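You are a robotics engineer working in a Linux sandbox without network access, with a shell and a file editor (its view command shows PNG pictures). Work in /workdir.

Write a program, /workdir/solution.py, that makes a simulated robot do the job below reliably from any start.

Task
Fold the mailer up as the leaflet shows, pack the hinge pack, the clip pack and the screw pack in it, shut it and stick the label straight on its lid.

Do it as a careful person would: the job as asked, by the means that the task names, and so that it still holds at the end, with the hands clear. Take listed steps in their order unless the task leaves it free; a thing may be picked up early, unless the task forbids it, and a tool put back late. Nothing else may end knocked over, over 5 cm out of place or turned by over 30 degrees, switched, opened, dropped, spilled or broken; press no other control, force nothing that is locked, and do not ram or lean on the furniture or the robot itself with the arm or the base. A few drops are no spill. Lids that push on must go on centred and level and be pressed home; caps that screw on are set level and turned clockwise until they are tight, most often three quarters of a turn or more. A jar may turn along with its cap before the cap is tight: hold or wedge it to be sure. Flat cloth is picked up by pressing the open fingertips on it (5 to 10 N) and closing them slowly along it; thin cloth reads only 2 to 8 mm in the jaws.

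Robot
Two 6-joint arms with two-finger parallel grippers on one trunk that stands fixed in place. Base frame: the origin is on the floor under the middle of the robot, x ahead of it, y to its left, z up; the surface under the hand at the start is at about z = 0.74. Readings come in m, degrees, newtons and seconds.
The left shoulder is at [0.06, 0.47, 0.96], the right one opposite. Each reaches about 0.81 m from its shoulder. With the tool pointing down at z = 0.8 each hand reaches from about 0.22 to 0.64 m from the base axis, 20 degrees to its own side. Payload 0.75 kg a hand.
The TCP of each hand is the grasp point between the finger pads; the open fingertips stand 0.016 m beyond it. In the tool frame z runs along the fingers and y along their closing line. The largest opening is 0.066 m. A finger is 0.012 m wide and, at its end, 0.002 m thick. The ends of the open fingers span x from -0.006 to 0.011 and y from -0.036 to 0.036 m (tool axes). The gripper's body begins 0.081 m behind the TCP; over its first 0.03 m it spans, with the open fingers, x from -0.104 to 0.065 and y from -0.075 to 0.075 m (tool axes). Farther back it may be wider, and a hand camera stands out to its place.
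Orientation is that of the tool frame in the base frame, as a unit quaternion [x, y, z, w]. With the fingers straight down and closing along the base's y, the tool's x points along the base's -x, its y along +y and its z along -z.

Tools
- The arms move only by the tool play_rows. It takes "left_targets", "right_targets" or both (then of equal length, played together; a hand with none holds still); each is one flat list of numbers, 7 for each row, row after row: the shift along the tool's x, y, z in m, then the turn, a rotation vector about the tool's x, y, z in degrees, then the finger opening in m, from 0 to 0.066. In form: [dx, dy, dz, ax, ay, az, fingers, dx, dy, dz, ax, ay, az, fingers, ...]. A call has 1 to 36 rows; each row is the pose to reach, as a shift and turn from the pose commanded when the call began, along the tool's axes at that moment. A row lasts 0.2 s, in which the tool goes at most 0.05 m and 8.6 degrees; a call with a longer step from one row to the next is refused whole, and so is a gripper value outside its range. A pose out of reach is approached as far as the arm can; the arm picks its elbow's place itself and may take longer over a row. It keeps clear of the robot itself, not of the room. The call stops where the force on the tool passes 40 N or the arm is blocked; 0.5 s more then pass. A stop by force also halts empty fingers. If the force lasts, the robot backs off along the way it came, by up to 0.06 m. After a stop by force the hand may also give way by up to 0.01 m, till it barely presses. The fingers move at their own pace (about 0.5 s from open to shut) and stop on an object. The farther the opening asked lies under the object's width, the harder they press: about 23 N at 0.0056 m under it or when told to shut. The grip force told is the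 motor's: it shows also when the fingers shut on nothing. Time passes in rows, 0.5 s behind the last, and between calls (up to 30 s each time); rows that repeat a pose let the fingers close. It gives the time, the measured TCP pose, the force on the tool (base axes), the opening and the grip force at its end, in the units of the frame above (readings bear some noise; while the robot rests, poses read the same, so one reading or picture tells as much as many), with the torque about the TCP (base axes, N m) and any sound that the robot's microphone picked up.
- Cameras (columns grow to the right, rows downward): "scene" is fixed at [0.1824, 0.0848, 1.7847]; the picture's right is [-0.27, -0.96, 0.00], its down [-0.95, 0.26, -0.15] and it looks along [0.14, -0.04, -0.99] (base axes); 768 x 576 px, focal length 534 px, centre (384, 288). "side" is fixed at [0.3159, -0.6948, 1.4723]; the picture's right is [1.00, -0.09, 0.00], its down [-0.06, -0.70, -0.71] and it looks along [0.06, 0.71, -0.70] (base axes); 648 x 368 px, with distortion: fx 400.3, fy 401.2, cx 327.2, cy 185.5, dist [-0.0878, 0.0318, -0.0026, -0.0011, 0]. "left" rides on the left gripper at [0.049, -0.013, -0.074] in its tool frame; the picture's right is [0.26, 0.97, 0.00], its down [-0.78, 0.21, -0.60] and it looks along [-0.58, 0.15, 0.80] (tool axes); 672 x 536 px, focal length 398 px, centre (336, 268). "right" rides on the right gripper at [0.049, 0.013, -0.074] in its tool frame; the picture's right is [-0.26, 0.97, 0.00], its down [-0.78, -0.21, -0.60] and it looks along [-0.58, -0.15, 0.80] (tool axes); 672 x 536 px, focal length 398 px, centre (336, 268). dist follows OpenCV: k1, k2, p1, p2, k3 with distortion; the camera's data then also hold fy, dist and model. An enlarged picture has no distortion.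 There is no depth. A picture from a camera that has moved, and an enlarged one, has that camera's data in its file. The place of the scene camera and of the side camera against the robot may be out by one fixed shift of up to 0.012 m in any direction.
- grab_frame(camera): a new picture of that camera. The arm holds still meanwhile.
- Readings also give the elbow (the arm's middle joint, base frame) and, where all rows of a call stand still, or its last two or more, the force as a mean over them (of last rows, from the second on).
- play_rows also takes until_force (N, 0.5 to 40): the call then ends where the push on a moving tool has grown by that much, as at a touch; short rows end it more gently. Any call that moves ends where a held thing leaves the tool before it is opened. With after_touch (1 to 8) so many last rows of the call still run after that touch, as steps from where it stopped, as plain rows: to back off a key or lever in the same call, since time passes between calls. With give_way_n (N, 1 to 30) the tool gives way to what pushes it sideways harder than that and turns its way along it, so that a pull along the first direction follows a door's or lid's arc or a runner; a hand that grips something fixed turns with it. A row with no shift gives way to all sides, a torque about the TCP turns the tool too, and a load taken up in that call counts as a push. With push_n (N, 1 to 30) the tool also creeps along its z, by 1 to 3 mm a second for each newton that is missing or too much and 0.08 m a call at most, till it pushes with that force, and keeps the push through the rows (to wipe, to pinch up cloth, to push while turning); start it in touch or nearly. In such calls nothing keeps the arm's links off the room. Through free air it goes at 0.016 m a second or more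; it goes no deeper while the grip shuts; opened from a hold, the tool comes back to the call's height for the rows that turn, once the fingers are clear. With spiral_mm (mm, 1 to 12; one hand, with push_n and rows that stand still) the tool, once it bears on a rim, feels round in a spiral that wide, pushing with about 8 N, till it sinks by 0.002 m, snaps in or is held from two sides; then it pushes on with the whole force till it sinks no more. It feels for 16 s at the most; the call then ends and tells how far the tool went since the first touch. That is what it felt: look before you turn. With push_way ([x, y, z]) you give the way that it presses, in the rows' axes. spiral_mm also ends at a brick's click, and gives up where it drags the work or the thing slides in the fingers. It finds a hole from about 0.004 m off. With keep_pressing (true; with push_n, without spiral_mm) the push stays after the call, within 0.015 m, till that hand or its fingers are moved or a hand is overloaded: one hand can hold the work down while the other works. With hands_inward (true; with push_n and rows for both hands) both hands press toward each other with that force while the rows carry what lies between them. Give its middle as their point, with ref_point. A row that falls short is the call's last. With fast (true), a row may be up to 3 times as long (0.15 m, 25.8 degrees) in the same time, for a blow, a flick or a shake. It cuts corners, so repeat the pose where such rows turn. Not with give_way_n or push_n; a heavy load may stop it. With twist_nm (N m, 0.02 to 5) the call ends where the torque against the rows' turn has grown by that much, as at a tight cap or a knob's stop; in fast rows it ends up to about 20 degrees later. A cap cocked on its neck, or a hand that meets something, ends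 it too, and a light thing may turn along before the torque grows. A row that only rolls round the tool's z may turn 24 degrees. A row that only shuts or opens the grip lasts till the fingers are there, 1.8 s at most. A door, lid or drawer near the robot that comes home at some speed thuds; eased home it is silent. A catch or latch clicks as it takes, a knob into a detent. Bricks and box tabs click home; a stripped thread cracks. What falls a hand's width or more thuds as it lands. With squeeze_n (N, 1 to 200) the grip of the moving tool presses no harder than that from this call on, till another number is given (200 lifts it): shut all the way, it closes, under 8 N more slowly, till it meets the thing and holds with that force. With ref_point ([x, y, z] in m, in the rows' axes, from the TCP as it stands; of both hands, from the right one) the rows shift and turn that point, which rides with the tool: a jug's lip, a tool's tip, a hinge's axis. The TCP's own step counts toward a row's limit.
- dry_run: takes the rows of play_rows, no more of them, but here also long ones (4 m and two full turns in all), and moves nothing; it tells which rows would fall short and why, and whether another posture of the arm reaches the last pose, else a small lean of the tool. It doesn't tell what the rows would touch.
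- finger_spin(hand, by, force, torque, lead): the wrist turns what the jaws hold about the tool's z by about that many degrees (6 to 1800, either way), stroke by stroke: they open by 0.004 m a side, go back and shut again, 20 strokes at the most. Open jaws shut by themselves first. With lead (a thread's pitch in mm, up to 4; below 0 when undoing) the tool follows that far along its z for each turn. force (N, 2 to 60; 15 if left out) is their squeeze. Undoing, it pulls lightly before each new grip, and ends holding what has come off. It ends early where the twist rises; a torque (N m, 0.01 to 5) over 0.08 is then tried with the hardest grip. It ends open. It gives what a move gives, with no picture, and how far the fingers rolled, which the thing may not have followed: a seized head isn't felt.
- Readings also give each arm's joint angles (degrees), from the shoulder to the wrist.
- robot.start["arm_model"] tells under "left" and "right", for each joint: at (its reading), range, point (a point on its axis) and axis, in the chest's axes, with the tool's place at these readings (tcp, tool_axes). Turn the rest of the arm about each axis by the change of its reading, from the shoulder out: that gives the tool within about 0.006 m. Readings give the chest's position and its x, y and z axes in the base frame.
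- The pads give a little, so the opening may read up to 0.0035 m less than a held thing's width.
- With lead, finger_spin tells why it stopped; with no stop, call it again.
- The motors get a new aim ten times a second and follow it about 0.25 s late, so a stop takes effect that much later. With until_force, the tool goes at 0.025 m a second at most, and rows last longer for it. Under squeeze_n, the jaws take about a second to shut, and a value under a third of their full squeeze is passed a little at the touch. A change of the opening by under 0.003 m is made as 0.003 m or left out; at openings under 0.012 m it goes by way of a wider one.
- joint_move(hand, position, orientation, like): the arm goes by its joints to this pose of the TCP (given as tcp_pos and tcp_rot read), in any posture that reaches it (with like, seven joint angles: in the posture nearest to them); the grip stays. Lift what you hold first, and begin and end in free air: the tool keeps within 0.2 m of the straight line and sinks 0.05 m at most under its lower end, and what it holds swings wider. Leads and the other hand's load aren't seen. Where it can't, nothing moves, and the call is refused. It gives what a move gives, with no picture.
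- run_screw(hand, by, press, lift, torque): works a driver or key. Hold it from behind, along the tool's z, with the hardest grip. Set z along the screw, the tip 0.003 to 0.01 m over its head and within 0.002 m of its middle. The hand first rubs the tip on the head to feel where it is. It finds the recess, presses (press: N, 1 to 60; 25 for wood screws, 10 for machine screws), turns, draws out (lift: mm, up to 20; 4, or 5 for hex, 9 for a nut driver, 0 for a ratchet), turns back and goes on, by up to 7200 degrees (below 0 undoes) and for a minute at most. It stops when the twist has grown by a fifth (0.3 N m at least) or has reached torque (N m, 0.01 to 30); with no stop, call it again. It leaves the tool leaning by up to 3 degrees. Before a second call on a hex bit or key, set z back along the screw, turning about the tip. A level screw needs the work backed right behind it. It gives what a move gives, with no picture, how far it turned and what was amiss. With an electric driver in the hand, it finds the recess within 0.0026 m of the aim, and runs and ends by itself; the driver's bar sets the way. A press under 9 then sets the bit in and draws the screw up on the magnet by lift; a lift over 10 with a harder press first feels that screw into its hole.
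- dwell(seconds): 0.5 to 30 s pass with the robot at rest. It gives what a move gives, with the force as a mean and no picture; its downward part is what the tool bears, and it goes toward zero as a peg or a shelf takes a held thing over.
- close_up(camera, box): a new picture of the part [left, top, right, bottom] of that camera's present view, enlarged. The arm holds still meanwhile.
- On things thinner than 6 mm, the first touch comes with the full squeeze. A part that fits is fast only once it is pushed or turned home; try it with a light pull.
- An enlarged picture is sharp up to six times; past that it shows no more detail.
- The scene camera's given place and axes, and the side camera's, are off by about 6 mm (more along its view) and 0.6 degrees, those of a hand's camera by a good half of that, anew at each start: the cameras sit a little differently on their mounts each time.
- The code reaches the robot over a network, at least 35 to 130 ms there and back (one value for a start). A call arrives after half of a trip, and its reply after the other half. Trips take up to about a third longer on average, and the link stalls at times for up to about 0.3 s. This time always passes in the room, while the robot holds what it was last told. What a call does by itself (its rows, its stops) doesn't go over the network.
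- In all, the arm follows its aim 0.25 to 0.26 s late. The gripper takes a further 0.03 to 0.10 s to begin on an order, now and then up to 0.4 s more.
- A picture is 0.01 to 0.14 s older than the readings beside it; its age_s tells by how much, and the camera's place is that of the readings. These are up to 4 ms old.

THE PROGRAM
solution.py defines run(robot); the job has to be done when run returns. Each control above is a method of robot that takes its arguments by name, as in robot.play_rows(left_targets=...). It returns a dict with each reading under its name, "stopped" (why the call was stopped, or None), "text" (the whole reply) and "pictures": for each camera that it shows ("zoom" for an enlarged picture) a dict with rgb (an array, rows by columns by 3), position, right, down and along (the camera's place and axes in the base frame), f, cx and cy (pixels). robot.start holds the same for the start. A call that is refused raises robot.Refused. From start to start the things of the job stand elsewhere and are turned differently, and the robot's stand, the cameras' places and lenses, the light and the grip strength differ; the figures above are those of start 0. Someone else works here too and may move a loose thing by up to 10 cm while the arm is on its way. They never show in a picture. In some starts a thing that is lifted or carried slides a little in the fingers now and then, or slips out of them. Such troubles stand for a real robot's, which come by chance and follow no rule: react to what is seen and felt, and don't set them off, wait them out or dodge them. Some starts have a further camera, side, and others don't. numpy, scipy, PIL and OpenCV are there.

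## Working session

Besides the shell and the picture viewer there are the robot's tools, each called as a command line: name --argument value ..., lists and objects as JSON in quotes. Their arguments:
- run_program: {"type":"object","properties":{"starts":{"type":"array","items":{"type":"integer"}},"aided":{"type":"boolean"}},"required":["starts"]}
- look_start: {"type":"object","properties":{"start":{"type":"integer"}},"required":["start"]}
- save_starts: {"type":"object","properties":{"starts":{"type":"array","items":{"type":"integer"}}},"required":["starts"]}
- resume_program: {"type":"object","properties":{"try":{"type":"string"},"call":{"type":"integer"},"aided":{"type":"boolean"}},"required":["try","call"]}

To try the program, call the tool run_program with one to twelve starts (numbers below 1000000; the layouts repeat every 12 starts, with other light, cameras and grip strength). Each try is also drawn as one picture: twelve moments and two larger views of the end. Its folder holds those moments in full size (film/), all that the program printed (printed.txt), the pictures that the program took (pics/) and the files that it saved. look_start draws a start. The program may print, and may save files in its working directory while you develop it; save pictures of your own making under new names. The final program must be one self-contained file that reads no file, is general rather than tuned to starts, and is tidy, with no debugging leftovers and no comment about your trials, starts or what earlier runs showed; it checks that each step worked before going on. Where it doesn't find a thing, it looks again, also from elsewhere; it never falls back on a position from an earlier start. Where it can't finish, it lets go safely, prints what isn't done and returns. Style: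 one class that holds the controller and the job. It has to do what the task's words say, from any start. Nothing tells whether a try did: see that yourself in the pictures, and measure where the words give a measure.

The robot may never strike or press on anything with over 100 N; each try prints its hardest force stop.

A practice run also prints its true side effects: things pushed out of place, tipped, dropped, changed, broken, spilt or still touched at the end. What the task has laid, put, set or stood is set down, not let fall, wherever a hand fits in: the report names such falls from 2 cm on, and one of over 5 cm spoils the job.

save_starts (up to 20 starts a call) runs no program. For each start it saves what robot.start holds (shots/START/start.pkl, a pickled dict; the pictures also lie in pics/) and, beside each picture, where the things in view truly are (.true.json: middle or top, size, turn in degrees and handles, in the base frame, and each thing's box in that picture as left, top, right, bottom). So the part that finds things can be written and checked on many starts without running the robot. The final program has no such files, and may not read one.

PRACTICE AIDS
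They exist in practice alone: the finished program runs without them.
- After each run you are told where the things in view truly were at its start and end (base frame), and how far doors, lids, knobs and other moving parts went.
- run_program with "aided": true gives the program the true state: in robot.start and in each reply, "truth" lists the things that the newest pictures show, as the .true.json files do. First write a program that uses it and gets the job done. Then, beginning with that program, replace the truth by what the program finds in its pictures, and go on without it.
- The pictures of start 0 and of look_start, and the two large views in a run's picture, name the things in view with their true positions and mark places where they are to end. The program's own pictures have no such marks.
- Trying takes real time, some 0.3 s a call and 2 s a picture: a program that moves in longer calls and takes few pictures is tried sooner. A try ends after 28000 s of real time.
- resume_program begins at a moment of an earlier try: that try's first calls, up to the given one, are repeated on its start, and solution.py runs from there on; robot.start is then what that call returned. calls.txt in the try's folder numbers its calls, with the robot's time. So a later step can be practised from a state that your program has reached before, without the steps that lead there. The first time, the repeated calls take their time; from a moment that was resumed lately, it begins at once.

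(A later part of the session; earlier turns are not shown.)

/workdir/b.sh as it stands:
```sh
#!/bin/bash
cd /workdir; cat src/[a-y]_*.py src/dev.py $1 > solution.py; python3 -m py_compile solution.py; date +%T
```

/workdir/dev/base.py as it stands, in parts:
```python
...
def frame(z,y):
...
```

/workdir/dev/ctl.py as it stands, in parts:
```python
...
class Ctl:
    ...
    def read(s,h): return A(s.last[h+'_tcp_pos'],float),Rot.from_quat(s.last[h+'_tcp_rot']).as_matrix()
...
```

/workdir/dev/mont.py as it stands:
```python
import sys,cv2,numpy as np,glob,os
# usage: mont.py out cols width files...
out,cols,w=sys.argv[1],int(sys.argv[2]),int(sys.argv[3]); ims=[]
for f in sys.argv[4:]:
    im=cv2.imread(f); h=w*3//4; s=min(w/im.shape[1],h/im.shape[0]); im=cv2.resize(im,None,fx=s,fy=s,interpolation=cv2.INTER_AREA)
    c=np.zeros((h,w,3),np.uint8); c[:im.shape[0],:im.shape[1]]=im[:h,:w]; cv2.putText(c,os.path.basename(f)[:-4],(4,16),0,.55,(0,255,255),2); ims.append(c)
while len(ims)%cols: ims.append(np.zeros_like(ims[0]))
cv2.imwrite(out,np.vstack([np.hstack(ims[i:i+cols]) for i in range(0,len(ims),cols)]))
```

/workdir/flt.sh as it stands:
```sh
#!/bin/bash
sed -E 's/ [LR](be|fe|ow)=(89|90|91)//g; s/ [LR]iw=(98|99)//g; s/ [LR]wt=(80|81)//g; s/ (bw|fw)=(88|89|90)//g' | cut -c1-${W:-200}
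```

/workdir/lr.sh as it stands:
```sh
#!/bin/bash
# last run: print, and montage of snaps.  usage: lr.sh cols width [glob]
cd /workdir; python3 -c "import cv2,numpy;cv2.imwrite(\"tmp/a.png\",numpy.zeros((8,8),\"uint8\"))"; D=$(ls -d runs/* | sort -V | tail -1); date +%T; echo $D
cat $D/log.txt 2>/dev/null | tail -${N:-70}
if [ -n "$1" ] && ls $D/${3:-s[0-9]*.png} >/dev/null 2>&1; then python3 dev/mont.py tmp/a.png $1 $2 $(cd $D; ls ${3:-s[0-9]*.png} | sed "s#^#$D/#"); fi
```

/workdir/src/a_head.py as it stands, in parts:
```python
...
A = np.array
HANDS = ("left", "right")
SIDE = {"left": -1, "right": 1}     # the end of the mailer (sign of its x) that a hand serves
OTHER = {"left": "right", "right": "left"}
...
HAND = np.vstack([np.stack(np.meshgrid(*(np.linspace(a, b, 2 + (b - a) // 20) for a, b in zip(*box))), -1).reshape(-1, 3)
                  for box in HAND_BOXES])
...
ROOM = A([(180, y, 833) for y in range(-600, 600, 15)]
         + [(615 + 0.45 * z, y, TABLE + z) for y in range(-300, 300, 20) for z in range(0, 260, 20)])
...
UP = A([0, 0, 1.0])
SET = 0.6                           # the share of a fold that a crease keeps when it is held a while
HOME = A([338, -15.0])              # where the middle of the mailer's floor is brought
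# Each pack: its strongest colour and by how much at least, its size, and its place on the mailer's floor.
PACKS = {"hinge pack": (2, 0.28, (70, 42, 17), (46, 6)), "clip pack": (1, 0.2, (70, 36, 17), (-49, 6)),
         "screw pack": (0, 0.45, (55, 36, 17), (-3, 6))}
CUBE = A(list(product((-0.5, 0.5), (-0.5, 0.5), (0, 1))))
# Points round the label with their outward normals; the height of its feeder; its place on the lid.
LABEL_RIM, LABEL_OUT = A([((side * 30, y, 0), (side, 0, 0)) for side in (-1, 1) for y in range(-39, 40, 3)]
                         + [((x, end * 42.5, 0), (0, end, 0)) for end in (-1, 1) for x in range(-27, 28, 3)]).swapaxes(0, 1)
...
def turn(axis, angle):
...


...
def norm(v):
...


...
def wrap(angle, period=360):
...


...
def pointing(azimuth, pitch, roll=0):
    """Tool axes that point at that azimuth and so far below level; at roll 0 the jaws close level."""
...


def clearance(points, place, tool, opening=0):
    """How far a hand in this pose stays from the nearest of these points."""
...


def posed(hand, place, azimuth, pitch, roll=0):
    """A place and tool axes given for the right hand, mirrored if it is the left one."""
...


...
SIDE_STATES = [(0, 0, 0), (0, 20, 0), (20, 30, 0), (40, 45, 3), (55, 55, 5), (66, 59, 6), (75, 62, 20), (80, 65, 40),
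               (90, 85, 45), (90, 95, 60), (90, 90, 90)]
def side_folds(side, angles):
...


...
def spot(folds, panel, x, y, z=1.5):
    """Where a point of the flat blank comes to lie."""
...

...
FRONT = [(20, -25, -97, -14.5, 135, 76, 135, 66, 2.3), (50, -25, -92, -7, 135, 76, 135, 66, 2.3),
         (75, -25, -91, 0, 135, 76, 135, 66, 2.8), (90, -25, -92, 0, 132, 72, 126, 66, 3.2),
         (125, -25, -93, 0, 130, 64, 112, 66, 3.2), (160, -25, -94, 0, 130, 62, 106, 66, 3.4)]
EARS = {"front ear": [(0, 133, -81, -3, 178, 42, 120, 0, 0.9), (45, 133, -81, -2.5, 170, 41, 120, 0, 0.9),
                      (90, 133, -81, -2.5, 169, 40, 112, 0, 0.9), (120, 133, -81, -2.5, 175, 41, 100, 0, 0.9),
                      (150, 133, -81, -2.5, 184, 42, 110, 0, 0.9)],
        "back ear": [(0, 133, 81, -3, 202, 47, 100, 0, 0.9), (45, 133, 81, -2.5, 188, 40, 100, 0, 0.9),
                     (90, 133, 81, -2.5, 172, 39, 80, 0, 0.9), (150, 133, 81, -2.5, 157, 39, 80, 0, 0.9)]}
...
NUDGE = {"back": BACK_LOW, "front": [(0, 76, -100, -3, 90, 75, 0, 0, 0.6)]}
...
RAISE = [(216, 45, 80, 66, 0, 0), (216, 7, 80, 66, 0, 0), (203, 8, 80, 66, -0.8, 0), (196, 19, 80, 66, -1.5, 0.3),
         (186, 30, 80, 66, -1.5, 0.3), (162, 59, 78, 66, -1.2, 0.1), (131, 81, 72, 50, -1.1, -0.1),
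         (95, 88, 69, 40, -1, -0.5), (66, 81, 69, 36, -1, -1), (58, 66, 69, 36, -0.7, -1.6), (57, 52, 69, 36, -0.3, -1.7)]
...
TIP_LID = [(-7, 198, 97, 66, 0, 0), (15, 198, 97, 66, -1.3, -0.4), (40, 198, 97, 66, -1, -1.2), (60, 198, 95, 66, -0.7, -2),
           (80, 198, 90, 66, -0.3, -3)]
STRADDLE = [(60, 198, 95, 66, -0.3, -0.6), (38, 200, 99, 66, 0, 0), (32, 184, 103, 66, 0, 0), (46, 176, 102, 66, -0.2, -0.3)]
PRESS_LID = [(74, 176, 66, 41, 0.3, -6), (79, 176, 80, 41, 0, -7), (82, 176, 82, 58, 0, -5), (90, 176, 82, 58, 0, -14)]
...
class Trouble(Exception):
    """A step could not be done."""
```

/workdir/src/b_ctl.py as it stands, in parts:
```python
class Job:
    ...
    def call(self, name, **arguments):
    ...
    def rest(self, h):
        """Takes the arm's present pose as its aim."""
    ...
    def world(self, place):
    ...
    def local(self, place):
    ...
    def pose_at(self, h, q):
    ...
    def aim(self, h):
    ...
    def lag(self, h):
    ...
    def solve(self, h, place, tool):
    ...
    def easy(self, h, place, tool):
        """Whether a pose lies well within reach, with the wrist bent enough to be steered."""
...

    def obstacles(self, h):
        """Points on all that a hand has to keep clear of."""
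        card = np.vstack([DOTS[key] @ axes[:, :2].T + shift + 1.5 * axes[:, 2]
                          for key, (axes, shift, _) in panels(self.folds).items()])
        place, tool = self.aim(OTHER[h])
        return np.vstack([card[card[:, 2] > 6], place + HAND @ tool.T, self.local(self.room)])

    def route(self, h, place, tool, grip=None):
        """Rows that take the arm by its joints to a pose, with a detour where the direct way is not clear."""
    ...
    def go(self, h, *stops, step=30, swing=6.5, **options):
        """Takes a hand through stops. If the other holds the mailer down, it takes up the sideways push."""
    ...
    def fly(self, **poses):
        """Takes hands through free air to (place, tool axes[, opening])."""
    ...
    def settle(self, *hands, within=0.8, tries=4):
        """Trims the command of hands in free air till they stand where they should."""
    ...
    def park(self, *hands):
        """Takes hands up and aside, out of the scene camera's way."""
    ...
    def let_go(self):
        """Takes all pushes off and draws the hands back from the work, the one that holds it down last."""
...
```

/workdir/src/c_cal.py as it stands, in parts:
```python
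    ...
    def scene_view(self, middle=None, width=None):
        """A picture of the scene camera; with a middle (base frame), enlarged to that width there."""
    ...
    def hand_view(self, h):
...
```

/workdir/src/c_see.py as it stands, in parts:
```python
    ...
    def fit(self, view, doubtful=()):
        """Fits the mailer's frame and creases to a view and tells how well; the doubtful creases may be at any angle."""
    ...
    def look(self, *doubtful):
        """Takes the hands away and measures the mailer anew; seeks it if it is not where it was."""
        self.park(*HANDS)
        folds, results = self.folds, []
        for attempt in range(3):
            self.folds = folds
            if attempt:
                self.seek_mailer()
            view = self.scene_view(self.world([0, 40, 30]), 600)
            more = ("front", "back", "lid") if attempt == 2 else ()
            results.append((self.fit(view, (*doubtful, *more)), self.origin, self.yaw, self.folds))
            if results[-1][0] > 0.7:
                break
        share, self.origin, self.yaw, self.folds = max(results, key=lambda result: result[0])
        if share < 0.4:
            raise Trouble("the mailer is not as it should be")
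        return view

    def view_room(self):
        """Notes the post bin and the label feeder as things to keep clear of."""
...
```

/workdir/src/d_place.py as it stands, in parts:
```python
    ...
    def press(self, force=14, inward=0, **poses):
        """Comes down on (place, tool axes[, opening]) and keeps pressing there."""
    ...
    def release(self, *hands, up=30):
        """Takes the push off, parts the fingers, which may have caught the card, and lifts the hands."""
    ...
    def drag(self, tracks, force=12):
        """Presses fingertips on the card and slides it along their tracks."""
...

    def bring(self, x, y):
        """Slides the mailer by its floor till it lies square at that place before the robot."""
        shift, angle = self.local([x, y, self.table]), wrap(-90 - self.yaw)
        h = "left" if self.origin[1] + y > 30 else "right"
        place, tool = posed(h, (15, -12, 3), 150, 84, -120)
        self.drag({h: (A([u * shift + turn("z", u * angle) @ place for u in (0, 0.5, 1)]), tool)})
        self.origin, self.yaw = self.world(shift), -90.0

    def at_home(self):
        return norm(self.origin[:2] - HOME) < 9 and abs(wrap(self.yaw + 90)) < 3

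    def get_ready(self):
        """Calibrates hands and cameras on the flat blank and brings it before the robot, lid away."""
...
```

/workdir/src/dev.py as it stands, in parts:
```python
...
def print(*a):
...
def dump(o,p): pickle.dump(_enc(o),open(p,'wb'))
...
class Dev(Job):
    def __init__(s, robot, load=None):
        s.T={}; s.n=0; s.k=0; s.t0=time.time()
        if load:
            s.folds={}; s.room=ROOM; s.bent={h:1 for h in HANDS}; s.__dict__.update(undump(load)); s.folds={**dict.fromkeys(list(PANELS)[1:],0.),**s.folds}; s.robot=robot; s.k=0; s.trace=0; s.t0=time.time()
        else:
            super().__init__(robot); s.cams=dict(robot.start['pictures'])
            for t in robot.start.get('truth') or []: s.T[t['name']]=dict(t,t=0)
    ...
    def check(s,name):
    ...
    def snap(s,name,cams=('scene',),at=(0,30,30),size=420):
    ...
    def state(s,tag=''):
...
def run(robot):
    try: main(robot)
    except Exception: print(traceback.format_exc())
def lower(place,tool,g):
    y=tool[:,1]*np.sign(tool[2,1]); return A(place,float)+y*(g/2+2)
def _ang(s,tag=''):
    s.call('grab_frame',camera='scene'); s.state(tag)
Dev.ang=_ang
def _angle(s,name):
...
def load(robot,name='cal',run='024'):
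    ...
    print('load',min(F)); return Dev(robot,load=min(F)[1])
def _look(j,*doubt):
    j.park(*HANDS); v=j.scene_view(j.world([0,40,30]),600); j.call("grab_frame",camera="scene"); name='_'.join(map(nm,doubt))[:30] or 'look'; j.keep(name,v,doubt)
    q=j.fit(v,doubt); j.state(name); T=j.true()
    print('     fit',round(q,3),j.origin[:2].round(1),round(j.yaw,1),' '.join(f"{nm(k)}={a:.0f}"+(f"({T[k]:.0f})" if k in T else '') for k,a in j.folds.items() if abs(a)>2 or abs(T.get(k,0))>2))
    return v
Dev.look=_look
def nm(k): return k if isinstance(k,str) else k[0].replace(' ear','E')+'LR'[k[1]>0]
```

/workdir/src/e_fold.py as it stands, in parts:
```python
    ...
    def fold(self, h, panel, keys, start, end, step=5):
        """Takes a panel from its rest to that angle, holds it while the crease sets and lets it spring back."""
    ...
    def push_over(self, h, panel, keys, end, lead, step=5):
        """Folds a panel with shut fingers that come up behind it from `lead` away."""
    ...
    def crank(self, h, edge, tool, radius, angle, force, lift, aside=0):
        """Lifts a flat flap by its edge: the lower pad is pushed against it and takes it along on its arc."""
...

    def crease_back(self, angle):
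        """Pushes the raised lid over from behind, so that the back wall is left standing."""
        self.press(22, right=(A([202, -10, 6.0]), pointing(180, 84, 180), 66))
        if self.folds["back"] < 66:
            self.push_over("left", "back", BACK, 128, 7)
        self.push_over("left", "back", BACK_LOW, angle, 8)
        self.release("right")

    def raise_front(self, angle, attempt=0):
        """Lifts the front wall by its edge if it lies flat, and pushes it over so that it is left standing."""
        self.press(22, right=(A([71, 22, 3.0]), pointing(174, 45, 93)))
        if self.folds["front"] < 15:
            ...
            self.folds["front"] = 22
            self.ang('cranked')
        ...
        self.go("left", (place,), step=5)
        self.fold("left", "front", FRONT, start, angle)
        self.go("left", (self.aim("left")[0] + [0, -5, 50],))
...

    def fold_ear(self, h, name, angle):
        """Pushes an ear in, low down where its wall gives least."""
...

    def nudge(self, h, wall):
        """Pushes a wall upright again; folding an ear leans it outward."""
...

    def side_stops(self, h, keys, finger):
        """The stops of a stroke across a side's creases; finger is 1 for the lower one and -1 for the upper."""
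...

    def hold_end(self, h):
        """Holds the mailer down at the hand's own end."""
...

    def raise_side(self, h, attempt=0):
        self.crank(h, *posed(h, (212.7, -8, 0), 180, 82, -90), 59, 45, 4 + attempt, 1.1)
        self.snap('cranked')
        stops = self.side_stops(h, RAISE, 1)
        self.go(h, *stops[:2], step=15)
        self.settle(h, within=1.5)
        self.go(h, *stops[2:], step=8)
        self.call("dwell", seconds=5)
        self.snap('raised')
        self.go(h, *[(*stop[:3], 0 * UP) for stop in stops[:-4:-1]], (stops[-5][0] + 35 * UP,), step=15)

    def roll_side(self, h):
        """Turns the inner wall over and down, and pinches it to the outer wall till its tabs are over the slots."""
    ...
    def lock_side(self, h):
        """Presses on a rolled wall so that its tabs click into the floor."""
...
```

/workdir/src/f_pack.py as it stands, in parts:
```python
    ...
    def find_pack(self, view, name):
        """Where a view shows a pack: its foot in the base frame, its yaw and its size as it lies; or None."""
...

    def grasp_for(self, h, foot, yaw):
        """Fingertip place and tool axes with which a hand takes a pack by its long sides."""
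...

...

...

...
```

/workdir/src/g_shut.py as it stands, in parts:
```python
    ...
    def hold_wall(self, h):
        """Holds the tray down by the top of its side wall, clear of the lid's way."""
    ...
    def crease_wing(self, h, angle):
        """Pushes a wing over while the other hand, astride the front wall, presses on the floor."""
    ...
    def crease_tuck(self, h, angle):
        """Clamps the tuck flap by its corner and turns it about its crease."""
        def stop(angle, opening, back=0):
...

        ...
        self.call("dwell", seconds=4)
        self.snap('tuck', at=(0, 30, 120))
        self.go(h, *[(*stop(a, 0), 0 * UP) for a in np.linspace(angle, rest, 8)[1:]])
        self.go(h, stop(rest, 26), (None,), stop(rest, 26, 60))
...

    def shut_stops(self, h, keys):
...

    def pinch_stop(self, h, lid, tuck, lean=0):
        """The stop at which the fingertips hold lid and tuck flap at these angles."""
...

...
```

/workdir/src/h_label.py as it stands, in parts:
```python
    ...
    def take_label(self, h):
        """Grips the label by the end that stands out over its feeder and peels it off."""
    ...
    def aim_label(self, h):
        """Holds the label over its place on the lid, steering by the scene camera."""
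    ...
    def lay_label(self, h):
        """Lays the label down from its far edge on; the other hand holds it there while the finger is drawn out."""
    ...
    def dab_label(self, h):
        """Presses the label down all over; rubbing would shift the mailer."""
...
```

View /workdir/tmp/a.png

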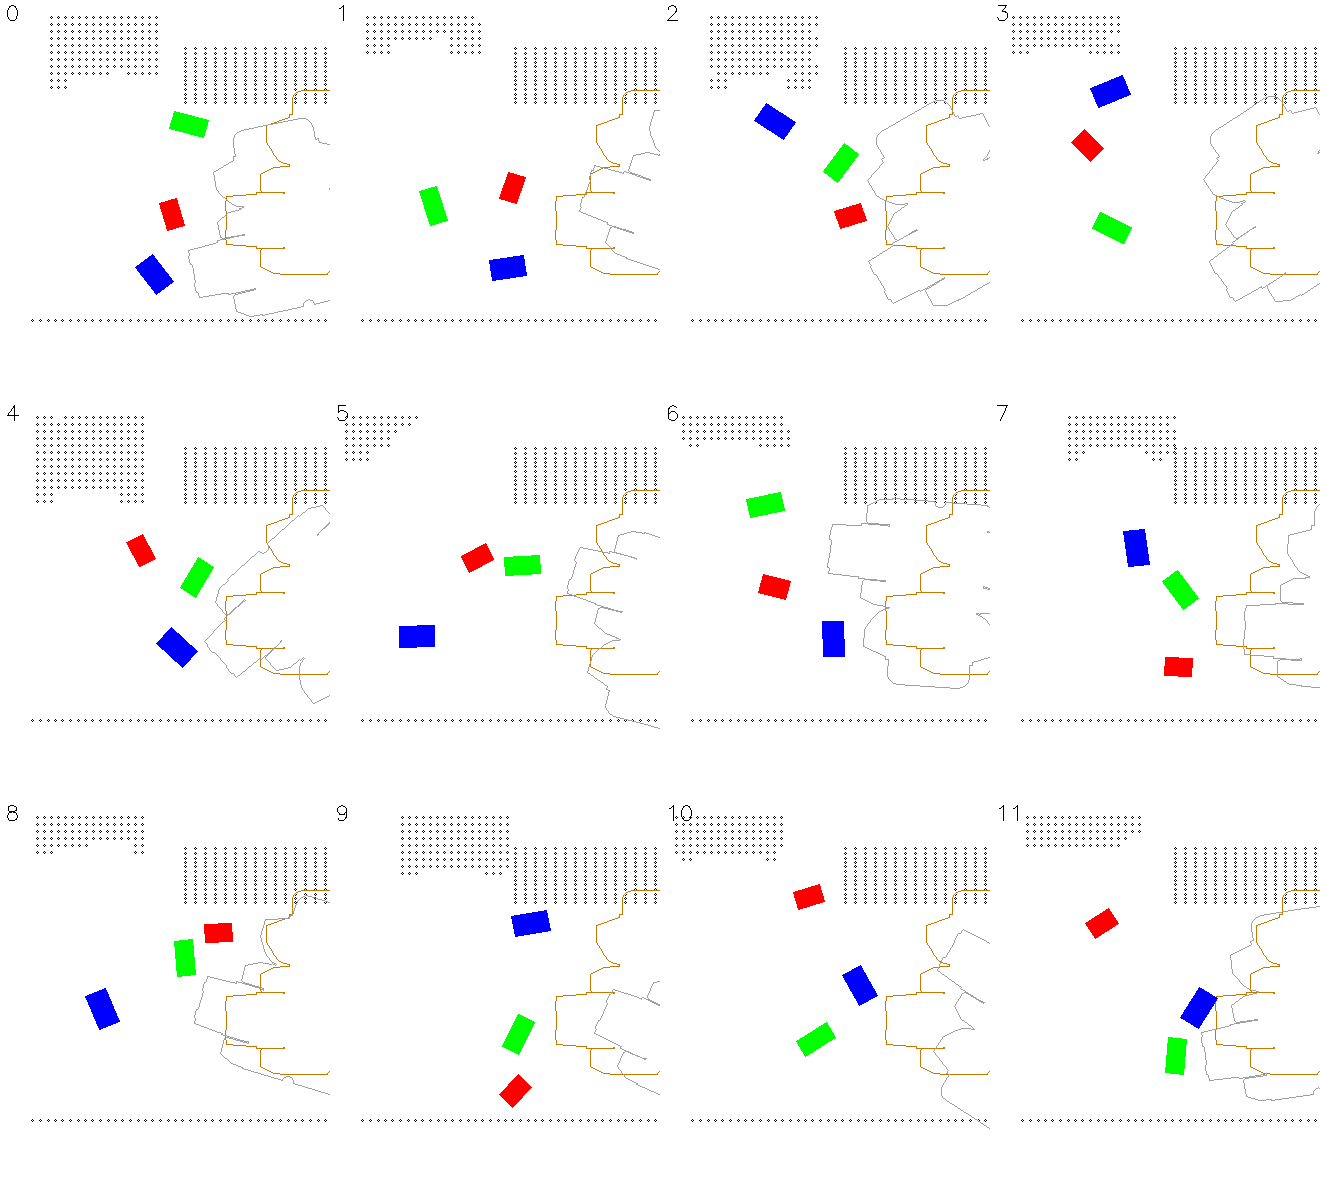

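```bash
cd /workdir && python3 - <<'E'
import re
def sub(p,a,b,n=1):
    s=open(p).read(); assert a in s,(p,a); open(p,'w').write(s.replace(a,b,n))
# head
sub('src/a_head.py','HOME = A([338, -15.0])              # where the middle of the mailer\'s floor is brought\n',
'''# Where the middle of the mailer's floor is brought: while it is flat, for its left end, and for the rest.
HOME, LEFT_WORK, RIGHT_WORK = A([(338, -15.0), (380, -15), (380, 40)])
''')
sub('src/a_head.py','CUBE = A(list(product((-0.5, 0.5), (-0.5, 0.5), (0, 1))))\n',
'''CUBE = A(list(product((-0.5, 0.5), (-0.5, 0.5), (0, 1))))
PACK_TOP = A(list(product(np.linspace(-0.5, 0.5, 6), np.linspace(-0.5, 0.5, 4), [1])))
''')
# obstacles
sub('src/b_ctl.py','''    def obstacles(self, h):
        """Points on all that a hand has to keep clear of."""''','''    def obstacles(self, h, but=None):
        """Points on all that a hand has to keep clear of, but for the pack of that name."""''')
sub('src/b_ctl.py','''        return np.vstack([card[card[:, 2] > 6], place + HAND @ tool.T, self.local(self.room)])
''','''        return np.vstack([card[card[:, 2] > 6], place + HAND @ tool.T, self.local(self.room)]
                         + [self.local(self.pack_top(name)) for name in self.packs if name != but])
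''')
sub('src/c_see.py','results[-1][0] > 0.7','results[-1][0] > 0.75')
sub('src/c_see.py','share < 0.4','share < 0.5')
# bring
s=open('src/d_place.py').read()
a=s.index('    def bring(self'); b=s.index('    def at_home')
s=s[:a]+'''    def end_spot(self, h):
        """Where, and with what tool axes, a hand can press on its own end of the mailer."""
        side = SIDE[h]
        if self.folds["inner", side] > 80:
            place, tool = posed(h, (94.5, -14, 58.5), 180, 78, -90)
        else:
            place, tool = posed(h, (80 if self.folds["outer", side] < 30 else 50, -14, 3), 180, 78, -90)
        return place, turn("x", 6) @ tool

    def bring(self, goal):
        """Slides the mailer till it lies square at that place; it takes two hands to turn it or once it is packed."""
        for _ in range(4):
            shift, angle = self.local([*goal, self.table]), wrap(-90 - self.yaw)
            if norm(shift) < 14 and abs(angle) < 5:
                return
            if abs(angle) > 4 or any(map(self.in_mailer, self.packs)):
                spots, angle = {h: self.end_spot(h) for h in HANDS}, np.clip(angle, -25, 25)
            else:
                h = "left" if self.origin[1] + goal[1] > 30 else "right"
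                spots, angle = {h: posed(h, (15, -12, 3), 150, 84, -120)}, 0
            self.drag({h: (A([u * shift + turn("z", u * angle) @ place for u in (0, 0.5, 1)]), tool)
                       for h, (place, tool) in spots.items()})
            carried = {name: self.local(self.packs[name][0]) for name in self.packs if self.in_mailer(name)}
            self.origin, self.yaw = self.world(shift), self.yaw + angle
            self.packs.update({name: (self.world(foot), self.packs[name][1] + angle, self.packs[name][2]) for name, foot in carried.items()})
            self.look()

'''+s[b:]
open('src/d_place.py','w').write(s)

s=open('src/e_fold.py').read()
a=s.index('    def hold_end'); b=s.index('    def raise_side')
s=s[:a]+s[b:]
open('src/e_fold.py','w').write(s)
sub('src/e_fold.py','''    def raise_side(self, h, attempt=0):
        self.crank(h, *posed(h, (212.7, -8, 0), 180, 82, -90), 59, 45, 4 + attempt, 1.1)
        self.snap('cranked')
        stops = self.side_stops(h, RAISE, 1)
        self.go(h, *stops[:2], step=15)
''','''    def raise_side(self, h, attempt):
        """Lifts a side by its edge and pushes it over the ears, so that its creases are set."""
        stops = self.side_stops(h, RAISE, 1)
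        if self.folds["top", SIDE[h]] < 15:
            self.crank(h, *posed(h, (212.7, -8, 0), 180, 82, -90), 59, 45, 4 + attempt, 1.1)
        else:
            self.fly(**{h: (stops[0][0] + 60 * UP, *stops[0][1:3])})
        self.ang('cranked')
        self.go(h, *stops[:2], step=15)
''')
sub('src/e_fold.py','''        self.snap('raised')
        self.go(h, *[(*stop[:3], 0 * UP) for stop in stops[:-4:-1]], (stops[-5][0] + 35 * UP,), step=15)
''','''        self.ang('raised')
        self.go(h, *[(*stop[:3], 0 * UP) for stop in stops[:-4:-1]], (stops[-5][0] + 35 * UP,), step=15)
        self.folds.update(side_folds(SIDE[h], (66, 59, 6)))
''')
sub('src/e_fold.py','    def raise_front(self, angle, attempt=0):','    def raise_front(self, attempt):')
sub('src/e_fold.py','self.fold("left", "front", FRONT, start, angle)','self.fold("left", "front", FRONT, start, 152 + 3 * attempt)')
sub('src/e_fold.py','    def crease_back(self, angle):','    def crease_back(self, attempt):')
sub('src/e_fold.py','BACK_LOW, angle, 8)','BACK_LOW, 151 + 3 * attempt, 8)')
s=open('src/e_fold.py').read()
a=s.index('    def fold_ear'); b=s.index('    def nudge')
s=s[:a]+'''    def ears_in(self, h):
        return all(self.folds[name, SIDE[h]] > 72 for name in EARS) and min(self.folds["front"], self.folds["back"]) > 84

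    def fold_ears(self, h, attempt):
        """Pushes the ears of one end in, low down where their walls give least, and sets the walls upright again."""
        for name in EARS:
            ear = name, SIDE[h]
            if self.folds[ear] <= 72:
                self.push_over(h, ear, EARS[name], 149 + 4 * attempt, 10 if self.folds[ear] > 10 else 24, 8)
        for wall in NUDGE:
            if not self.locked or self.folds[wall] <= 84:
                self.nudge(h, wall)

'''+s[b:]
s=s.rstrip()+'''

    def close_side(self, h, attempt):
        """Rolls a raised side over the ears and locks it; each of its two tabs clicks as it takes."""
        if attempt == 0:
            self.clicks = 0
        self.roll_side(h)
        self.lock_side(h)
        print('clicks', self.clicks)
        if self.clicks >= 2:
            self.locked.add(SIDE[h])
'''
open('src/e_fold.py','w').write(s)

# packs
s=open('src/f_pack.py').read()
a=s.index('    def grasp_for')
s=s[:a]+'''    def locate(self, name):
        """Notes where a pack lies, by the scene camera or else by the left hand's from several places."""
        for vantage in (None, (400, 60), (330, 300), (480, 300), (330, 480), (480, 480), (400, -100)):
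            if vantage:
                self.fly(left=(self.local([*vantage, self.table + 200]), pointing(-35 - self.yaw, 72, 180), 66))
            seen = self.find_pack(self.scene_view(), name)
            seen = seen and self.find_pack(self.scene_view(seen[0], 300), name)
            seen = seen or self.find_pack(self.hand_view("left"), name)
            if seen:
                self.packs[name] = seen
                print('locate', name, seen, self.cost)
                return
        raise Trouble(f"the {name} is not to be seen")

    def pack_top(self, name):
        """Points on a pack's top, in the base frame."""
        foot, yaw, size = self.packs[name]
        return foot + (PACK_TOP * size) @ turn("z", yaw).T

    def in_mailer(self, name):
        return (abs(self.local(self.packs[name][0])[:2]) < [90, 54]).all()

    def stowed(self, name):
        """Whether a pack lies at its place in the mailer and leaves room for wings and tuck flap."""
        top = self.local(self.pack_top(name))[:, :2]
        return (abs(top - [0, 10]) < [82, 46]).all() and norm(top.mean(0) - PACKS[name][3]) < 16

    def slide_pack(self, h, name):
        """Slides a pack by a fingertip on its top: in the mailer to its place, else to a free spot near by."""
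        foot, _, size = self.packs[name]
        start, points = self.local(foot) + size * UP, self.obstacles(h, name)
        if self.in_mailer(name):
            tracks = [np.linspace(start, [*PACKS[name][3], start[2]], 3) + 3 * UP]
        else:
            tracks = [np.linspace(start, self.local([x, y, self.table + size[2]]), 5)
                      for x in range(320, 561, 20) for y in range(290, 471, 20)]
        track = min(tracks, key=lambda track: norm(track[-1] - start) + 4 * sum(
            max(0, 65 - norm(points - place).min()) for place in track[1:]))
        tools = [pointing(azimuth - self.yaw, pitch, 180) for pitch in (78, 62) for azimuth in (-35, 0, -70, 35, -105)]
        tool = max(tools, key=lambda tool: min(min(20, clearance(points, place, tool)) - 30 * (not self.easy(h, place, tool))
                                               for place in track))
        print('slide', name, self.world(track[0]), self.world(track[-1]))
        self.drag({h: (track, tool)}, 6)

    def make_room(self):
        """Slides packs aside that lie where the mailer's left end is to be folded."""
        for name in PACKS:
            for _ in range(3):
                self.locate(name)
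                if not (abs(self.pack_top(name)[:, :2] - [430, 0]) < [140, 234]).all(1).any():
                    break
                self.slide_pack("left", name)
                self.park("left")

    def grasp_for(self, h, name):
        """Fingertip place and tool axes with which a hand can take a pack by its long sides, or None."""
        foot, yaw, size = self.packs[name]
        place, points = self.local(foot) + (size[2] - 11 + 3 * self.in_mailer(name)) * UP, self.obstacles(h, name)

        def ease(tool):
            joints = [self.solve(h, place + way, tool) for way in (0, 62 * UP + 12 * tool[:, 0])]
            if any(q is None for q in joints):
                return -1
            return min(12, clearance(points, place, tool, size[1] + 20), *(min(q[2] - 20, q[4] - 10, 175 - abs(q[5])) for q in joints))

        tool = max((pointing(yaw - self.yaw + flip, pitch, 180) for pitch in (72, 81, 62) for flip in (0, 180)), key=ease)
        return (place, tool) if ease(tool) > 3 else None

    def holding(self, h, name):
        if abs(self.opening(h) + 1.5 - self.packs[name][2][1]) > 5:
            raise Trouble(f"the {name} is not in the fingers")

    def close_in(self, h, name):
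        """Brings a hand over a pack and checks its place from there; gives the grasp, or None if there is none."""
        for _ in range(4):
            grasp, (foot, yaw, _) = self.grasp_for(h, name), self.packs[name]
            if grasp is None:
                return None
            self.fly(**{h: (grasp[0] + 62 * UP + 12 * grasp[1][:, 0], grasp[1], 66)})
            self.call("dwell", seconds=0.5)
            seen = self.find_pack(self.hand_view(h), name)
            if seen is None:
                raise Trouble(f"the {name} is not where it was")
            self.packs[name] = seen
            print('seen', name, seen, self.cost, seen[0] - foot)
            if norm(seen[0] - foot) < 14 and abs(wrap(seen[1] - yaw, 180)) < 20:
                return self.grasp_for(h, name)
        raise Trouble(f"the {name} keeps moving")

    def take_pack(self, h, name, place, tool):
        """Grips a pack gently and lifts it a little."""
        self.fly(**{h: (place + 26 * UP, tool, self.packs[name][2][1] + 20)})
        self.settle(h, within=1.5)
        self.go(h, (place,), step=10)
        if self.lag(h)[2] > 4:
            raise Trouble(f"a finger came down on the {name}")
        self.go(h, (None, None, 0), (None,), (None,), squeeze_n=12)
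        self.holding(h, name)
        self.go(h, (place + 30 * UP,), step=12)
        self.holding(h, name)

    def put_pack(self, h, name):
        """Carries a pack low to the mailer and sets it down in its place, the hand leaning off the side wall."""
        (x, y), size, start = PACKS[name][3], self.packs[name][2], self.aim(h)[0]
        place, tool = A([x, y, size[2] - 8 + abs(x) / 12]), turn("y", -x / 4) @ pointing(90, 72, 180)
        above = place + 66 * UP + [0, -14, 0]
        if abs(start[0]) > 190:
            beside = A([200 * SIDE[h], -33, start[2]])
            joints = np.linspace(self.goal[h], self.solve(h, beside, tool), 9)
            self.go(h, *[(at, self.pose_at(h, q)[1]) for at, q in zip(np.linspace(start, beside, 9), joints)][1:])
            self.holding(h, name)
            self.go(h, (beside * [0.85, 1, 0] + above * UP,), step=20)
        else:
            self.go(h, (start * [1, 1, 0] + above * UP,), step=20)
        self.holding(h, name)
        self.go(h, (above, tool), step=25)
        self.holding(h, name)
        self.go(h, (place + 24 * UP,), step=15)
        self.settle(h, within=1.2)
        self.go(h, (place,), (None, None, None, -3 * UP), step=6)
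        self.holding(h, name)
        self.go(h, (None, None, size[1] + 6, 0 * UP), (None,))
        self.go(h, (place - 25 * tool[:, 2],), (above + 15 * UP,), step=12)

    def set_down(self, h):
        """Lowers what a hand may hold till it bears on something."""
        while self.grip[h] == 0 and self.opening(h) > 10 and self.aim(h)[0][2] > 9 and self.lag(h)[2] < 5:
            self.go(h, (self.aim(h)[0] - 6 * UP,))

    def stow(self, h, name):
        """Puts a pack into the mailer, or slides it if the fingers have no room round it."""
        grasp = self.close_in(h, name)
        if grasp is None:
            self.slide_pack(h, name)
            return
        try:
            self.take_pack(h, name, *grasp)
            self.put_pack(h, name)
        except Trouble:
            self.set_down(h)
            raise
'''
open('src/f_pack.py','w').write(s)

s=open('src/g_shut.py').read()
a=s.index('    def pinch_stop')
s=s[:a]+'''    def pinch_stop(self, h, lid, tuck):
        """The stop at which the fingertips hold lid and tuck flap at these angles."""
        folds = {"back": 91, "lid": lid - 1, "tuck": tuck}
        _, y, z = spot(folds, "lid", 0, 176, 0) - spot(folds, "tuck", 0, 254, 0)
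        pitch = 92 - np.degrees(np.arctan2(z, y))
        return self.shut_stops(h, [(lid, 176, pitch, min(66, np.hypot(y, z)), -0.2, -0.3 - (lid - 46) / 12)])[0]

    def shut_lid(self, h, attempt):
        """Tips the lid forward, pinches the tuck flap in as it nears the front wall and presses the lid home."""
        tipped, most = self.folds["lid"] > 35, 128 + 4 * attempt
        stops = self.shut_stops(h, STRADDLE[1:] if tipped else TIP_LID)
        self.fly(**{h: (stops[0][0] + 55 * UP, *stops[0][1:3])})
        self.go(h, stops[0], step=20)
        if not tipped:
            self.go(h, *stops[1:], step=8)
            self.call("dwell", seconds=8)
        self.go(h, *self.shut_stops(h, STRADDLE[tipped:]), step=12)
        self.ang('rest')
        for tuck in np.linspace(72, most, 8):
            place, tool, opening, push = self.pinch_stop(h, 47, tuck)
            self.go(h, (place, tool, None, push), (place, tool, opening), squeeze_n=20)
        self.ang('pinched')
        for lid, less in ((54, 0), (61, 0), (66, 3), (70, 10)):
            self.go(h, self.pinch_stop(h, lid, most - less), step=5)
            self.ang(lid)
        self.go(h, *self.shut_stops(h, PRESS_LID), step=5)
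        self.call("dwell", seconds=8)
        self.ang('shut')
        self.release(h, up=50)
        self.folds.update(lid=90.0, tuck=88.0)
'''
open('src/g_shut.py','w').write(s)
sub('src/g_shut.py',"        self.snap('tuck', at=(0, 30, 120))\n","        self.ang('tuck')\n")

open('src/h_label.py','a').write('''
    def stick_label(self):
        self.take_label("right")
        self.aim_label("right")
        self.lay_label("right")
        self.park("right")
        self.dab_label("left")
''')

open('src/i_job.py','w').write('''
    # ------------------------------------------------------------------ the job
    def achieve(self, what, where, step, done, *doubtful, holder=None, tries=3):
        """Does a step, with the mailer at that place and held down, till a look at it shows that it has worked."""
        self.todo = what
        for attempt in range(tries):
            print('=====', what, attempt, self.n, self.now['t']); self.check(f'{what}{attempt}'.replace(' ', '_'))
            try:
                self.bring(where)
                if holder:
                    holder()
                step(attempt)
                for h in HANDS:
                    if self.push[h][2] < -10:
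                        self.release(h, up=80 if self.aim(h)[0][2] < 30 else 40)
            except Trouble as trouble:
                print(f"Trouble with {what}: {trouble}")
                self.let_go()
            self.look(*doubtful)
            if done():
                return
        raise Trouble(f"{tries} tries did not do it")

    def fold_end(self, h, where):
        """Folds the ears of one end in and rolls its side wall over them."""
        side, hold = SIDE[h], lambda: self.press(18, **{OTHER[h]: self.end_spot(OTHER[h])})
        self.achieve(f"the {h} ears", where, lambda attempt: self.fold_ears(h, attempt), lambda: self.ears_in(h),
                     *[(name, side) for name in EARS], "front", "back", holder=hold)
        self.achieve(f"the {h} side wall", where, lambda attempt: self.raise_side(h, attempt),
                     lambda: self.folds["outer", side] > 50, ("outer", side), holder=hold)
        self.achieve(f"the {h} inner wall", where, lambda attempt: self.close_side(h, attempt),
                     lambda: side in self.locked, ("outer", side), holder=hold)
        self.folds.update(side_folds(side, SIDE_STATES[-1]))

    def fold_tray(self):
        self.achieve("raising the lid", HOME, self.lift_back, lambda: self.folds["back"] > 25, "back")
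        self.achieve("the front wall", LEFT_WORK, self.raise_front, lambda: self.folds["front"] > 84, "front")
        self.achieve("the back wall", LEFT_WORK, self.crease_back, lambda: self.folds["back"] > 83, "back")
        self.fold_end("left", LEFT_WORK)
        self.fold_end("right", RIGHT_WORK)

    def pack(self, name):
        def done():
            self.locate(name)
            return self.stowed(name)

        self.locate(name)
        self.achieve(f"the {name}", RIGHT_WORK, lambda _: self.stow("left", name), done, tries=6)

    def shut(self):
        def hold():
            self.hold_wall("right")

        self.achieve("the tuck flap", RIGHT_WORK, lambda attempt: self.crease_tuck("left", 116 + 5 * attempt),
                     lambda: self.folds["tuck"] > 52, "tuck", holder=hold)
        for h in HANDS:
            self.achieve(f"the {h} wing", RIGHT_WORK, lambda attempt: self.crease_wing(h, 170 + 2 * attempt),
                         lambda: self.folds["wing", SIDE[h]] > 78, ("wing", SIDE[h]))
        self.achieve("shutting the lid", RIGHT_WORK, lambda attempt: self.shut_lid("left", attempt),
                     lambda: self.folds["lid"] > 78, "lid", holder=hold)

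    def work(self):
        self.todo = "finding the blank"
        self.get_ready()
        self.view_room()
        self.make_room()
        self.fold_tray()
        for name in PACKS:
            self.pack(name)
        self.shut()
        self.achieve("the label", RIGHT_WORK, lambda _: self.stick_label(), self.labelled)
''')

# dev
s=open('src/dev.py').read()
a=s.index('def _look(j'); b=s.index('Dev.look=_look')
s=s[:a]+'''def _fit(j,v,doubt=()):
    before=j.origin,j.yaw,dict(j.folds); j.lastview=None
    q=Job.fit(j,v,doubt); j.lastq=q
    if j.T:
        after=j.origin,j.yaw,j.folds; j.origin,j.yaw,j.folds=before
        j.call("grab_frame",camera="scene"); j.keep('_'.join(map(nm,doubt))[:30] or 'look',v,doubt); j.origin,j.yaw,j.folds=after; j.state('look')
    else:
        j.k+=1; cv2.imwrite(f's{j.k:02d}_look.png',v.rgb[:,:,::-1])
        dump(dict(doubt=doubt,view=v,T={},true={},origin=before[0],yaw=before[1],folds=before[2],table=j.table),f'g{j.k:02d}_look.pkl')
    T=j.true()
    print('     fit',round(q,3),j.origin[:2].round(1),round(j.yaw,1),' '.join(f"{nm(k)}={a:.0f}"+(f"({T[k]:.0f})" if k in T else '') for k,a in j.folds.items() if k in doubt or k in ('front','back') or (k[0] in ('top','inner') and ('outer',k[1]) in doubt)))
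    return q
Dev.fit=_fit
'''+s[b+len('Dev.look=_look\n'):]
s=s.replace("s.folds={}; s.room=ROOM;","s.folds={}; s.room=ROOM; s.clicks=0; s.locked=set(); s.packs={};")
s=s.replace("def _ang(s,tag=''):\n","def _ang(s,tag=''):\n    if not s.T: return\n")
open('src/dev.py','w').write(s)
E
cat > dev/e36.py <<'E'
def main(robot):
    j=load(robot,'wingR','070'); j.locked={-1,1}; j.view_room()
    for n in PACKS: j.locate(n); print(j.stowed(n))
    j.achieve("shutting the lid", RIGHT_WORK, lambda attempt: j.shut_lid("left", attempt), lambda: j.folds["lid"] > 78, "lid", holder=lambda: j.hold_wall('right'))
    j.achieve("the label", RIGHT_WORK, lambda _: j.stick_label(), j.labelled)
    j.snap('end',cams=('scene','side'),size=300); j.check('end')
E
./b.sh dev/e36.py
```

```text
11:08:57
```

resume_program --try "070_start4" --call 604 --aided true

```text
start 4: the program ran to its end; ended at 945 s after 14 calls; force stops 0; side effects: pk mailer lid is still touched; pk mailer right roll is still touched; picture: runs/081_start4/film.png
truly, at the start (base frame, m): mailer middle [0.445, 0.052, 0.741], turned 132.0 degrees; hinge pack middle [0.326, 0.297, 0.748], turned 48.0 degrees; mailer inside top [0.442, 0.049, 0.743], turned 132.0 degrees; clip pack middle [0.466, 0.257, 0.748], turned -32.0 degrees; screw pack middle [0.52, 0.369, 0.748], turned -151.0 degrees; label middle [0.499, -0.4, 0.815], turned -89.0 degrees; mailer right inner wall middle [0.32, 0.191, 0.741], turned to 0.0 degrees (shut 90.0, open 0.0); mailer right wall top middle [0.34, 0.169, 0.741], turned to 0.0 degrees (shut 90.0, open 0.0); mailer lid middle [0.324, -0.056, 0.741], turned to -0.0 degrees (shut 90.0, open 0.0); mailer right outer wall middle [0.361, 0.146, 0.741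], turned to -0.0 degrees (shut 90.0, open 0.0); mailer back wall middle [0.384, -0.002, 0.741], turned to -0.0 degrees (shut 90.0, open 0.0); mailer right front ear middle [0.425, 0.194, 0.741], turned to -0.0 degrees (shut 90.0, open 0.0); mailer left lid wing middle [0.395, -0.136, 0.741], turned to 0.0 degrees (shut 90.0, open 0.0); mailer tuck flap middle [0.268, -0.107, 0.741], turned to -0.0 degrees (shut 90.0, open 0.0); mailer left back ear middle [0.464, -0.09, 0.741], turned to 0.0 degrees (shut 90.0, open 0.0); mailer right lid wing middle [0.252, 0.023, 0.741], turned to 0.0 degrees (shut 90.0, open 0.0)
truly, at the end (base frame, m): mailer middle [0.38, 0.046, 0.741], turned -90.0 degrees; hinge pack middle [0.385, -0.001, 0.751], turned 3.0 degrees; mailer inside top [0.384, 0.046, 0.743], turned -90.0 degrees; clip pack middle [0.388, 0.098, 0.752], turned -179.0 degrees; screw pack middle [0.383, 0.05, 0.751], turned -180.0 degrees; label middle [0.499, -0.4, 0.815], turned -89.0 degrees; mailer right wall top middle [0.38, -0.049, 0.797], turned to 85.9 degrees (shut 90.0, open 0.0); mailer tuck flap middle [0.316, 0.046, 0.795], turned to 65.6 degrees (shut 90.0, open 0.0); mailer right lid wing middle [0.376, -0.041, 0.786], turned to 89.3 degrees (shut 90.0, open 0.0); mailer right front ear middle [0.349, -0.049, 0.768], turned to 89.5 degrees (shut 90.0, open 0.0); mailer right outer wall middle [0.38, -0.052, 0.769], turned to 89.5 degrees (shut 90.0, open 0.0); mailer right inner wall middle [0.38, -0.046, 0.77], turned to 93.9 degrees (shut 90.0, open 0.0); mailer front wall middle [0.325, 0.046, 0.769], turned to 89.5 degrees (shut 90.0, open 0.0); mailer lid middle [0.381, 0.046, 0.806], turned to 78.4 degrees (shut 90.0, open 0.0); mailer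 left lid wing middle [0.376, 0.134, 0.786], turned to 88.5 degrees (shut 90.0, open 0.0); mailer left front ear middle [0.349, 0.141, 0.768], turned to 89.5 degrees (shut 90.0, open 0.0)
truly, parts that move: mailer right inner wall turns from 90 (shut) to 0 (open) degrees: 0 at the start, 0 to 97.2 on the way, 93.9 at the end; mailer right wall top turns from 90 (shut) to 0 (open) degrees: 0 at the start, 0 to 85.9 on the way, 85.9 at the end; mailer lid turns from 90 (shut) to 0 (open) degrees: -0 at the start, -1.4 to 78.4 on the way, 78.4 at the end; mailer right outer wall turns from 90 (shut) to 0 (open) degrees: -0 at the start, -0 to 89.5 on the way, 89.5 at the end; mailer back wall turns from 90 (shut) to 0 (open) degrees: -0 at the start, -0 to 89.3 on the way, 89.3 at the end; mailer right front ear turns from 90 (shut) to 0 (open) degrees: -0 at the start, -0 to 89.5 on the way, 89.5 at the end; mailer left lid wing turns from 90 (shut) to 0 (open) degrees: 0 at the start, 0 to 88.5 on the way, 88.5 at the end; mailer tuck flap turns from 90 (shut) to 0 (open) degrees: -0 at the start, -0 to 65.7 on the way, 65.6 at the end
```

```bash
cd /workdir && N=90 ./lr.sh 3 480 | ./flt.sh
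```

```text
11:10:14
runs/081_start4
load (0.10000000000002274, '/workdir/runs/070_start4/ck_wingR.pkl')
locate hinge pack (array([380.23,  -5.72, 739.87]), np.float64(-7.980630062688383), array([70, 42, 17])) 80.38126600282908
True
locate clip pack (array([394.5 ,  89.44, 739.87]), np.float64(-1.7036884607285019), array([70, 36, 17])) 39.73117213896675
True
locate screw pack (array([385.32,  42.78, 739.87]), np.float64(-0.9475970110347741), array([55, 36, 17])) 10.937579235760781
True
===== shutting the lid 0 611 919.5
== checkpoint shutting_the_lid0 call 611 t=919.5
Traceback (most recent call last):
  File "solution.py", line 1775, in run
    try: main(robot)
         ~~~~^^^^^^^
  File "solution.py", line 1817, in main
    j.achieve("shutting the lid", RIGHT_WORK, lambda attempt: j.shut_lid("left", attempt), lambda: j.folds["lid"] > 78, "lid", holder=lambda: j.hold_wall('right'))
    ~~~~~~~~~^^^^^^^^^^^^^^^^^^^^^^^^^^^^^^^^^^^^^^^^^^^^^^^^^^^^^^^^^^^^^^^^^^^^^^^^^^^^^^^^^^^^^^^^^^^^^^^^^^^^^^^^^^^^^^^^^^^^^^^^^^^^^^^^^^^^^^^^^^^^^^^^^^^^^^
  File "solution.py", line 1649, in achieve
    step(attempt)
    ~~~~^^^^^^^^^
  File "solution.py", line 1817, in <lambda>
    j.achieve("shutting the lid", RIGHT_WORK, lambda attempt: j.shut_lid("left", attempt), lambda: j.folds["lid"] > 78, "lid", holder=lambda: j.hold_wall('right'))
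                                                              ~~~~~~~~~~^^^^^^^^^^^^^^^^^
  File "solution.py", line 1500, in shut_lid
    self.go(h, *self.shut_stops(h, STRADDLE[tipped:]), step=12)
                                   ~~~~~~~~^^^^^^^^^
TypeError: slice indices must be integers or None or have an __index__ method
```

View /workdir/tmp/a.png

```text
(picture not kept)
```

```bash
cd /workdir && sed -i 's/STRADDLE\[tipped:\]/STRADDLE[2:] if tipped else STRADDLE/' src/g_shut.py && sed -i 's/except Exception: print(traceback.format_exc())/except Exception: print("\\n".join(l[:160] for l in traceback.format_exc().split("\\n") if "^^" not in l))/' src/dev.py && ./b.sh dev/e36.py
```

```text
11:10:29
```

resume_program --try "070_start4" --call 604 --aided true

```text
start 4: the program ran to its end; ended at 1043 s after 87 calls; force stops 0; side effects: none; picture: runs/082_start4/film.png
truly, at the start (base frame, m): mailer middle [0.445, 0.052, 0.741], turned 132.0 degrees; hinge pack middle [0.326, 0.297, 0.748], turned 48.0 degrees; mailer inside top [0.442, 0.049, 0.743], turned 132.0 degrees; clip pack middle [0.466, 0.257, 0.748], turned -32.0 degrees; screw pack middle [0.52, 0.369, 0.748], turned -151.0 degrees; label middle [0.499, -0.4, 0.815], turned -89.0 degrees; mailer right inner wall middle [0.32, 0.191, 0.741], turned to 0.0 degrees (shut 90.0, open 0.0); mailer right wall top middle [0.34, 0.169, 0.741], turned to 0.0 degrees (shut 90.0, open 0.0); mailer lid middle [0.324, -0.056, 0.741], turned to -0.0 degrees (shut 90.0, open 0.0); mailer right outer wall middle [0.361, 0.146, 0.741], turned to -0.0 degrees (shut 90.0, open 0.0); mailer back wall middle [0.384, -0.002, 0.741], turned to -0.0 degrees (shut 90.0, open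 0.0); mailer right front ear middle [0.425, 0.194, 0.741], turned to -0.0 degrees (shut 90.0, open 0.0); mailer left lid wing middle [0.395, -0.136, 0.741], turned to 0.0 degrees (shut 90.0, open 0.0); mailer tuck flap middle [0.268, -0.107, 0.741], turned to -0.0 degrees (shut 90.0, open 0.0); mailer left back ear middle [0.464, -0.09, 0.741], turned to 0.0 degrees (shut 90.0, open 0.0); mailer right lid wing middle [0.252, 0.023, 0.741], turned to 0.0 degrees (shut 90.0, open 0.0)
truly, at the end (base frame, m): mailer middle [0.253, -0.15, 0.84], turned 69.0 degrees; mailer inside top [0.249, -0.15, 0.84], turned 69.0 degrees; clip pack middle [0.263, -0.165, 0.771], turned -21.0 degrees; screw pack middle [0.269, -0.167, 0.807], turned -21.0 degrees; label middle [0.499, -0.4, 0.815], turned -89.0 degrees; mailer right outer wall middle [0.244, -0.175, 0.938], turned to 89.5 degrees (shut 90.0, open 0.0); mailer front wall middle [0.294, -0.194, 0.84], turned to 89.4 degrees (shut 90.0, open 0.0); mailer tuck flap middle [0.292, -0.193, 0.84], turned to 88.1 degrees (shut 90.0, open 0.0); mailer lid middle [0.234, -0.199, 0.84], turned to 91.4 degrees (shut 90.0, open 0.0); mailer back wall middle [0.194, -0.156, 0.84], turned to 91.0 degrees (shut 90.0, open 0.0); label feeder middle [0.539, -0.399, 0.777], turned -89.0 degrees; mailer left wall top middle [0.233, -0.202, 0.745], turned to 81.4 degrees (shut 90.0, open 0.0); mailer left lid wing middle [0.241, -0.181, 0.752], turned to 87.5 degrees (shut 90.0, open 0.0); mailer left inner wall middle [0.243, -0.177, 0.748], turned to 99.0 degrees (shut 90.0, open 0.0); mailer left outer wall middle [0.243, -0.176, 0.741], turned to 89.6 degrees (shut 90.0, open 0.0)
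truly, parts that move: mailer right inner wall turns from 90 (shut) to 0 (open) degrees: 0 at the start, 0 to 97.2 on the way, 95.7 at the end; mailer right wall top turns from 90 (shut) to 0 (open) degrees: 0 at the start, 0 to 95 on the way, 83.5 at the end; mailer lid turns from 90 (shut) to 0 (open) degrees: -0 at the start, -1.4 to 91.5 on the way, 91.4 at the end; mailer right outer wall turns from 90 (shut) to 0 (open) degrees: -0 at the start, -0 to 89.6 on the way, 89.5 at the end; mailer back wall turns from 90 (shut) to 0 (open) degrees: -0 at the start, -0 to 91.2 on the way, 91 at the end; mailer right front ear turns from 90 (shut) to 0 (open) degrees: -0 at the start, -0 to 89.5 on the way, 89.5 at the end; mailer left lid wing turns from 90 (shut) to 0 (open) degrees: 0 at the start, 0 to 88.9 on the way, 87.5 at the end; mailer tuck flap turns from 90 (shut) to 0 (open) degrees: -0 at the start, -0 to 118.9 on the way, 88.1 at the end
```

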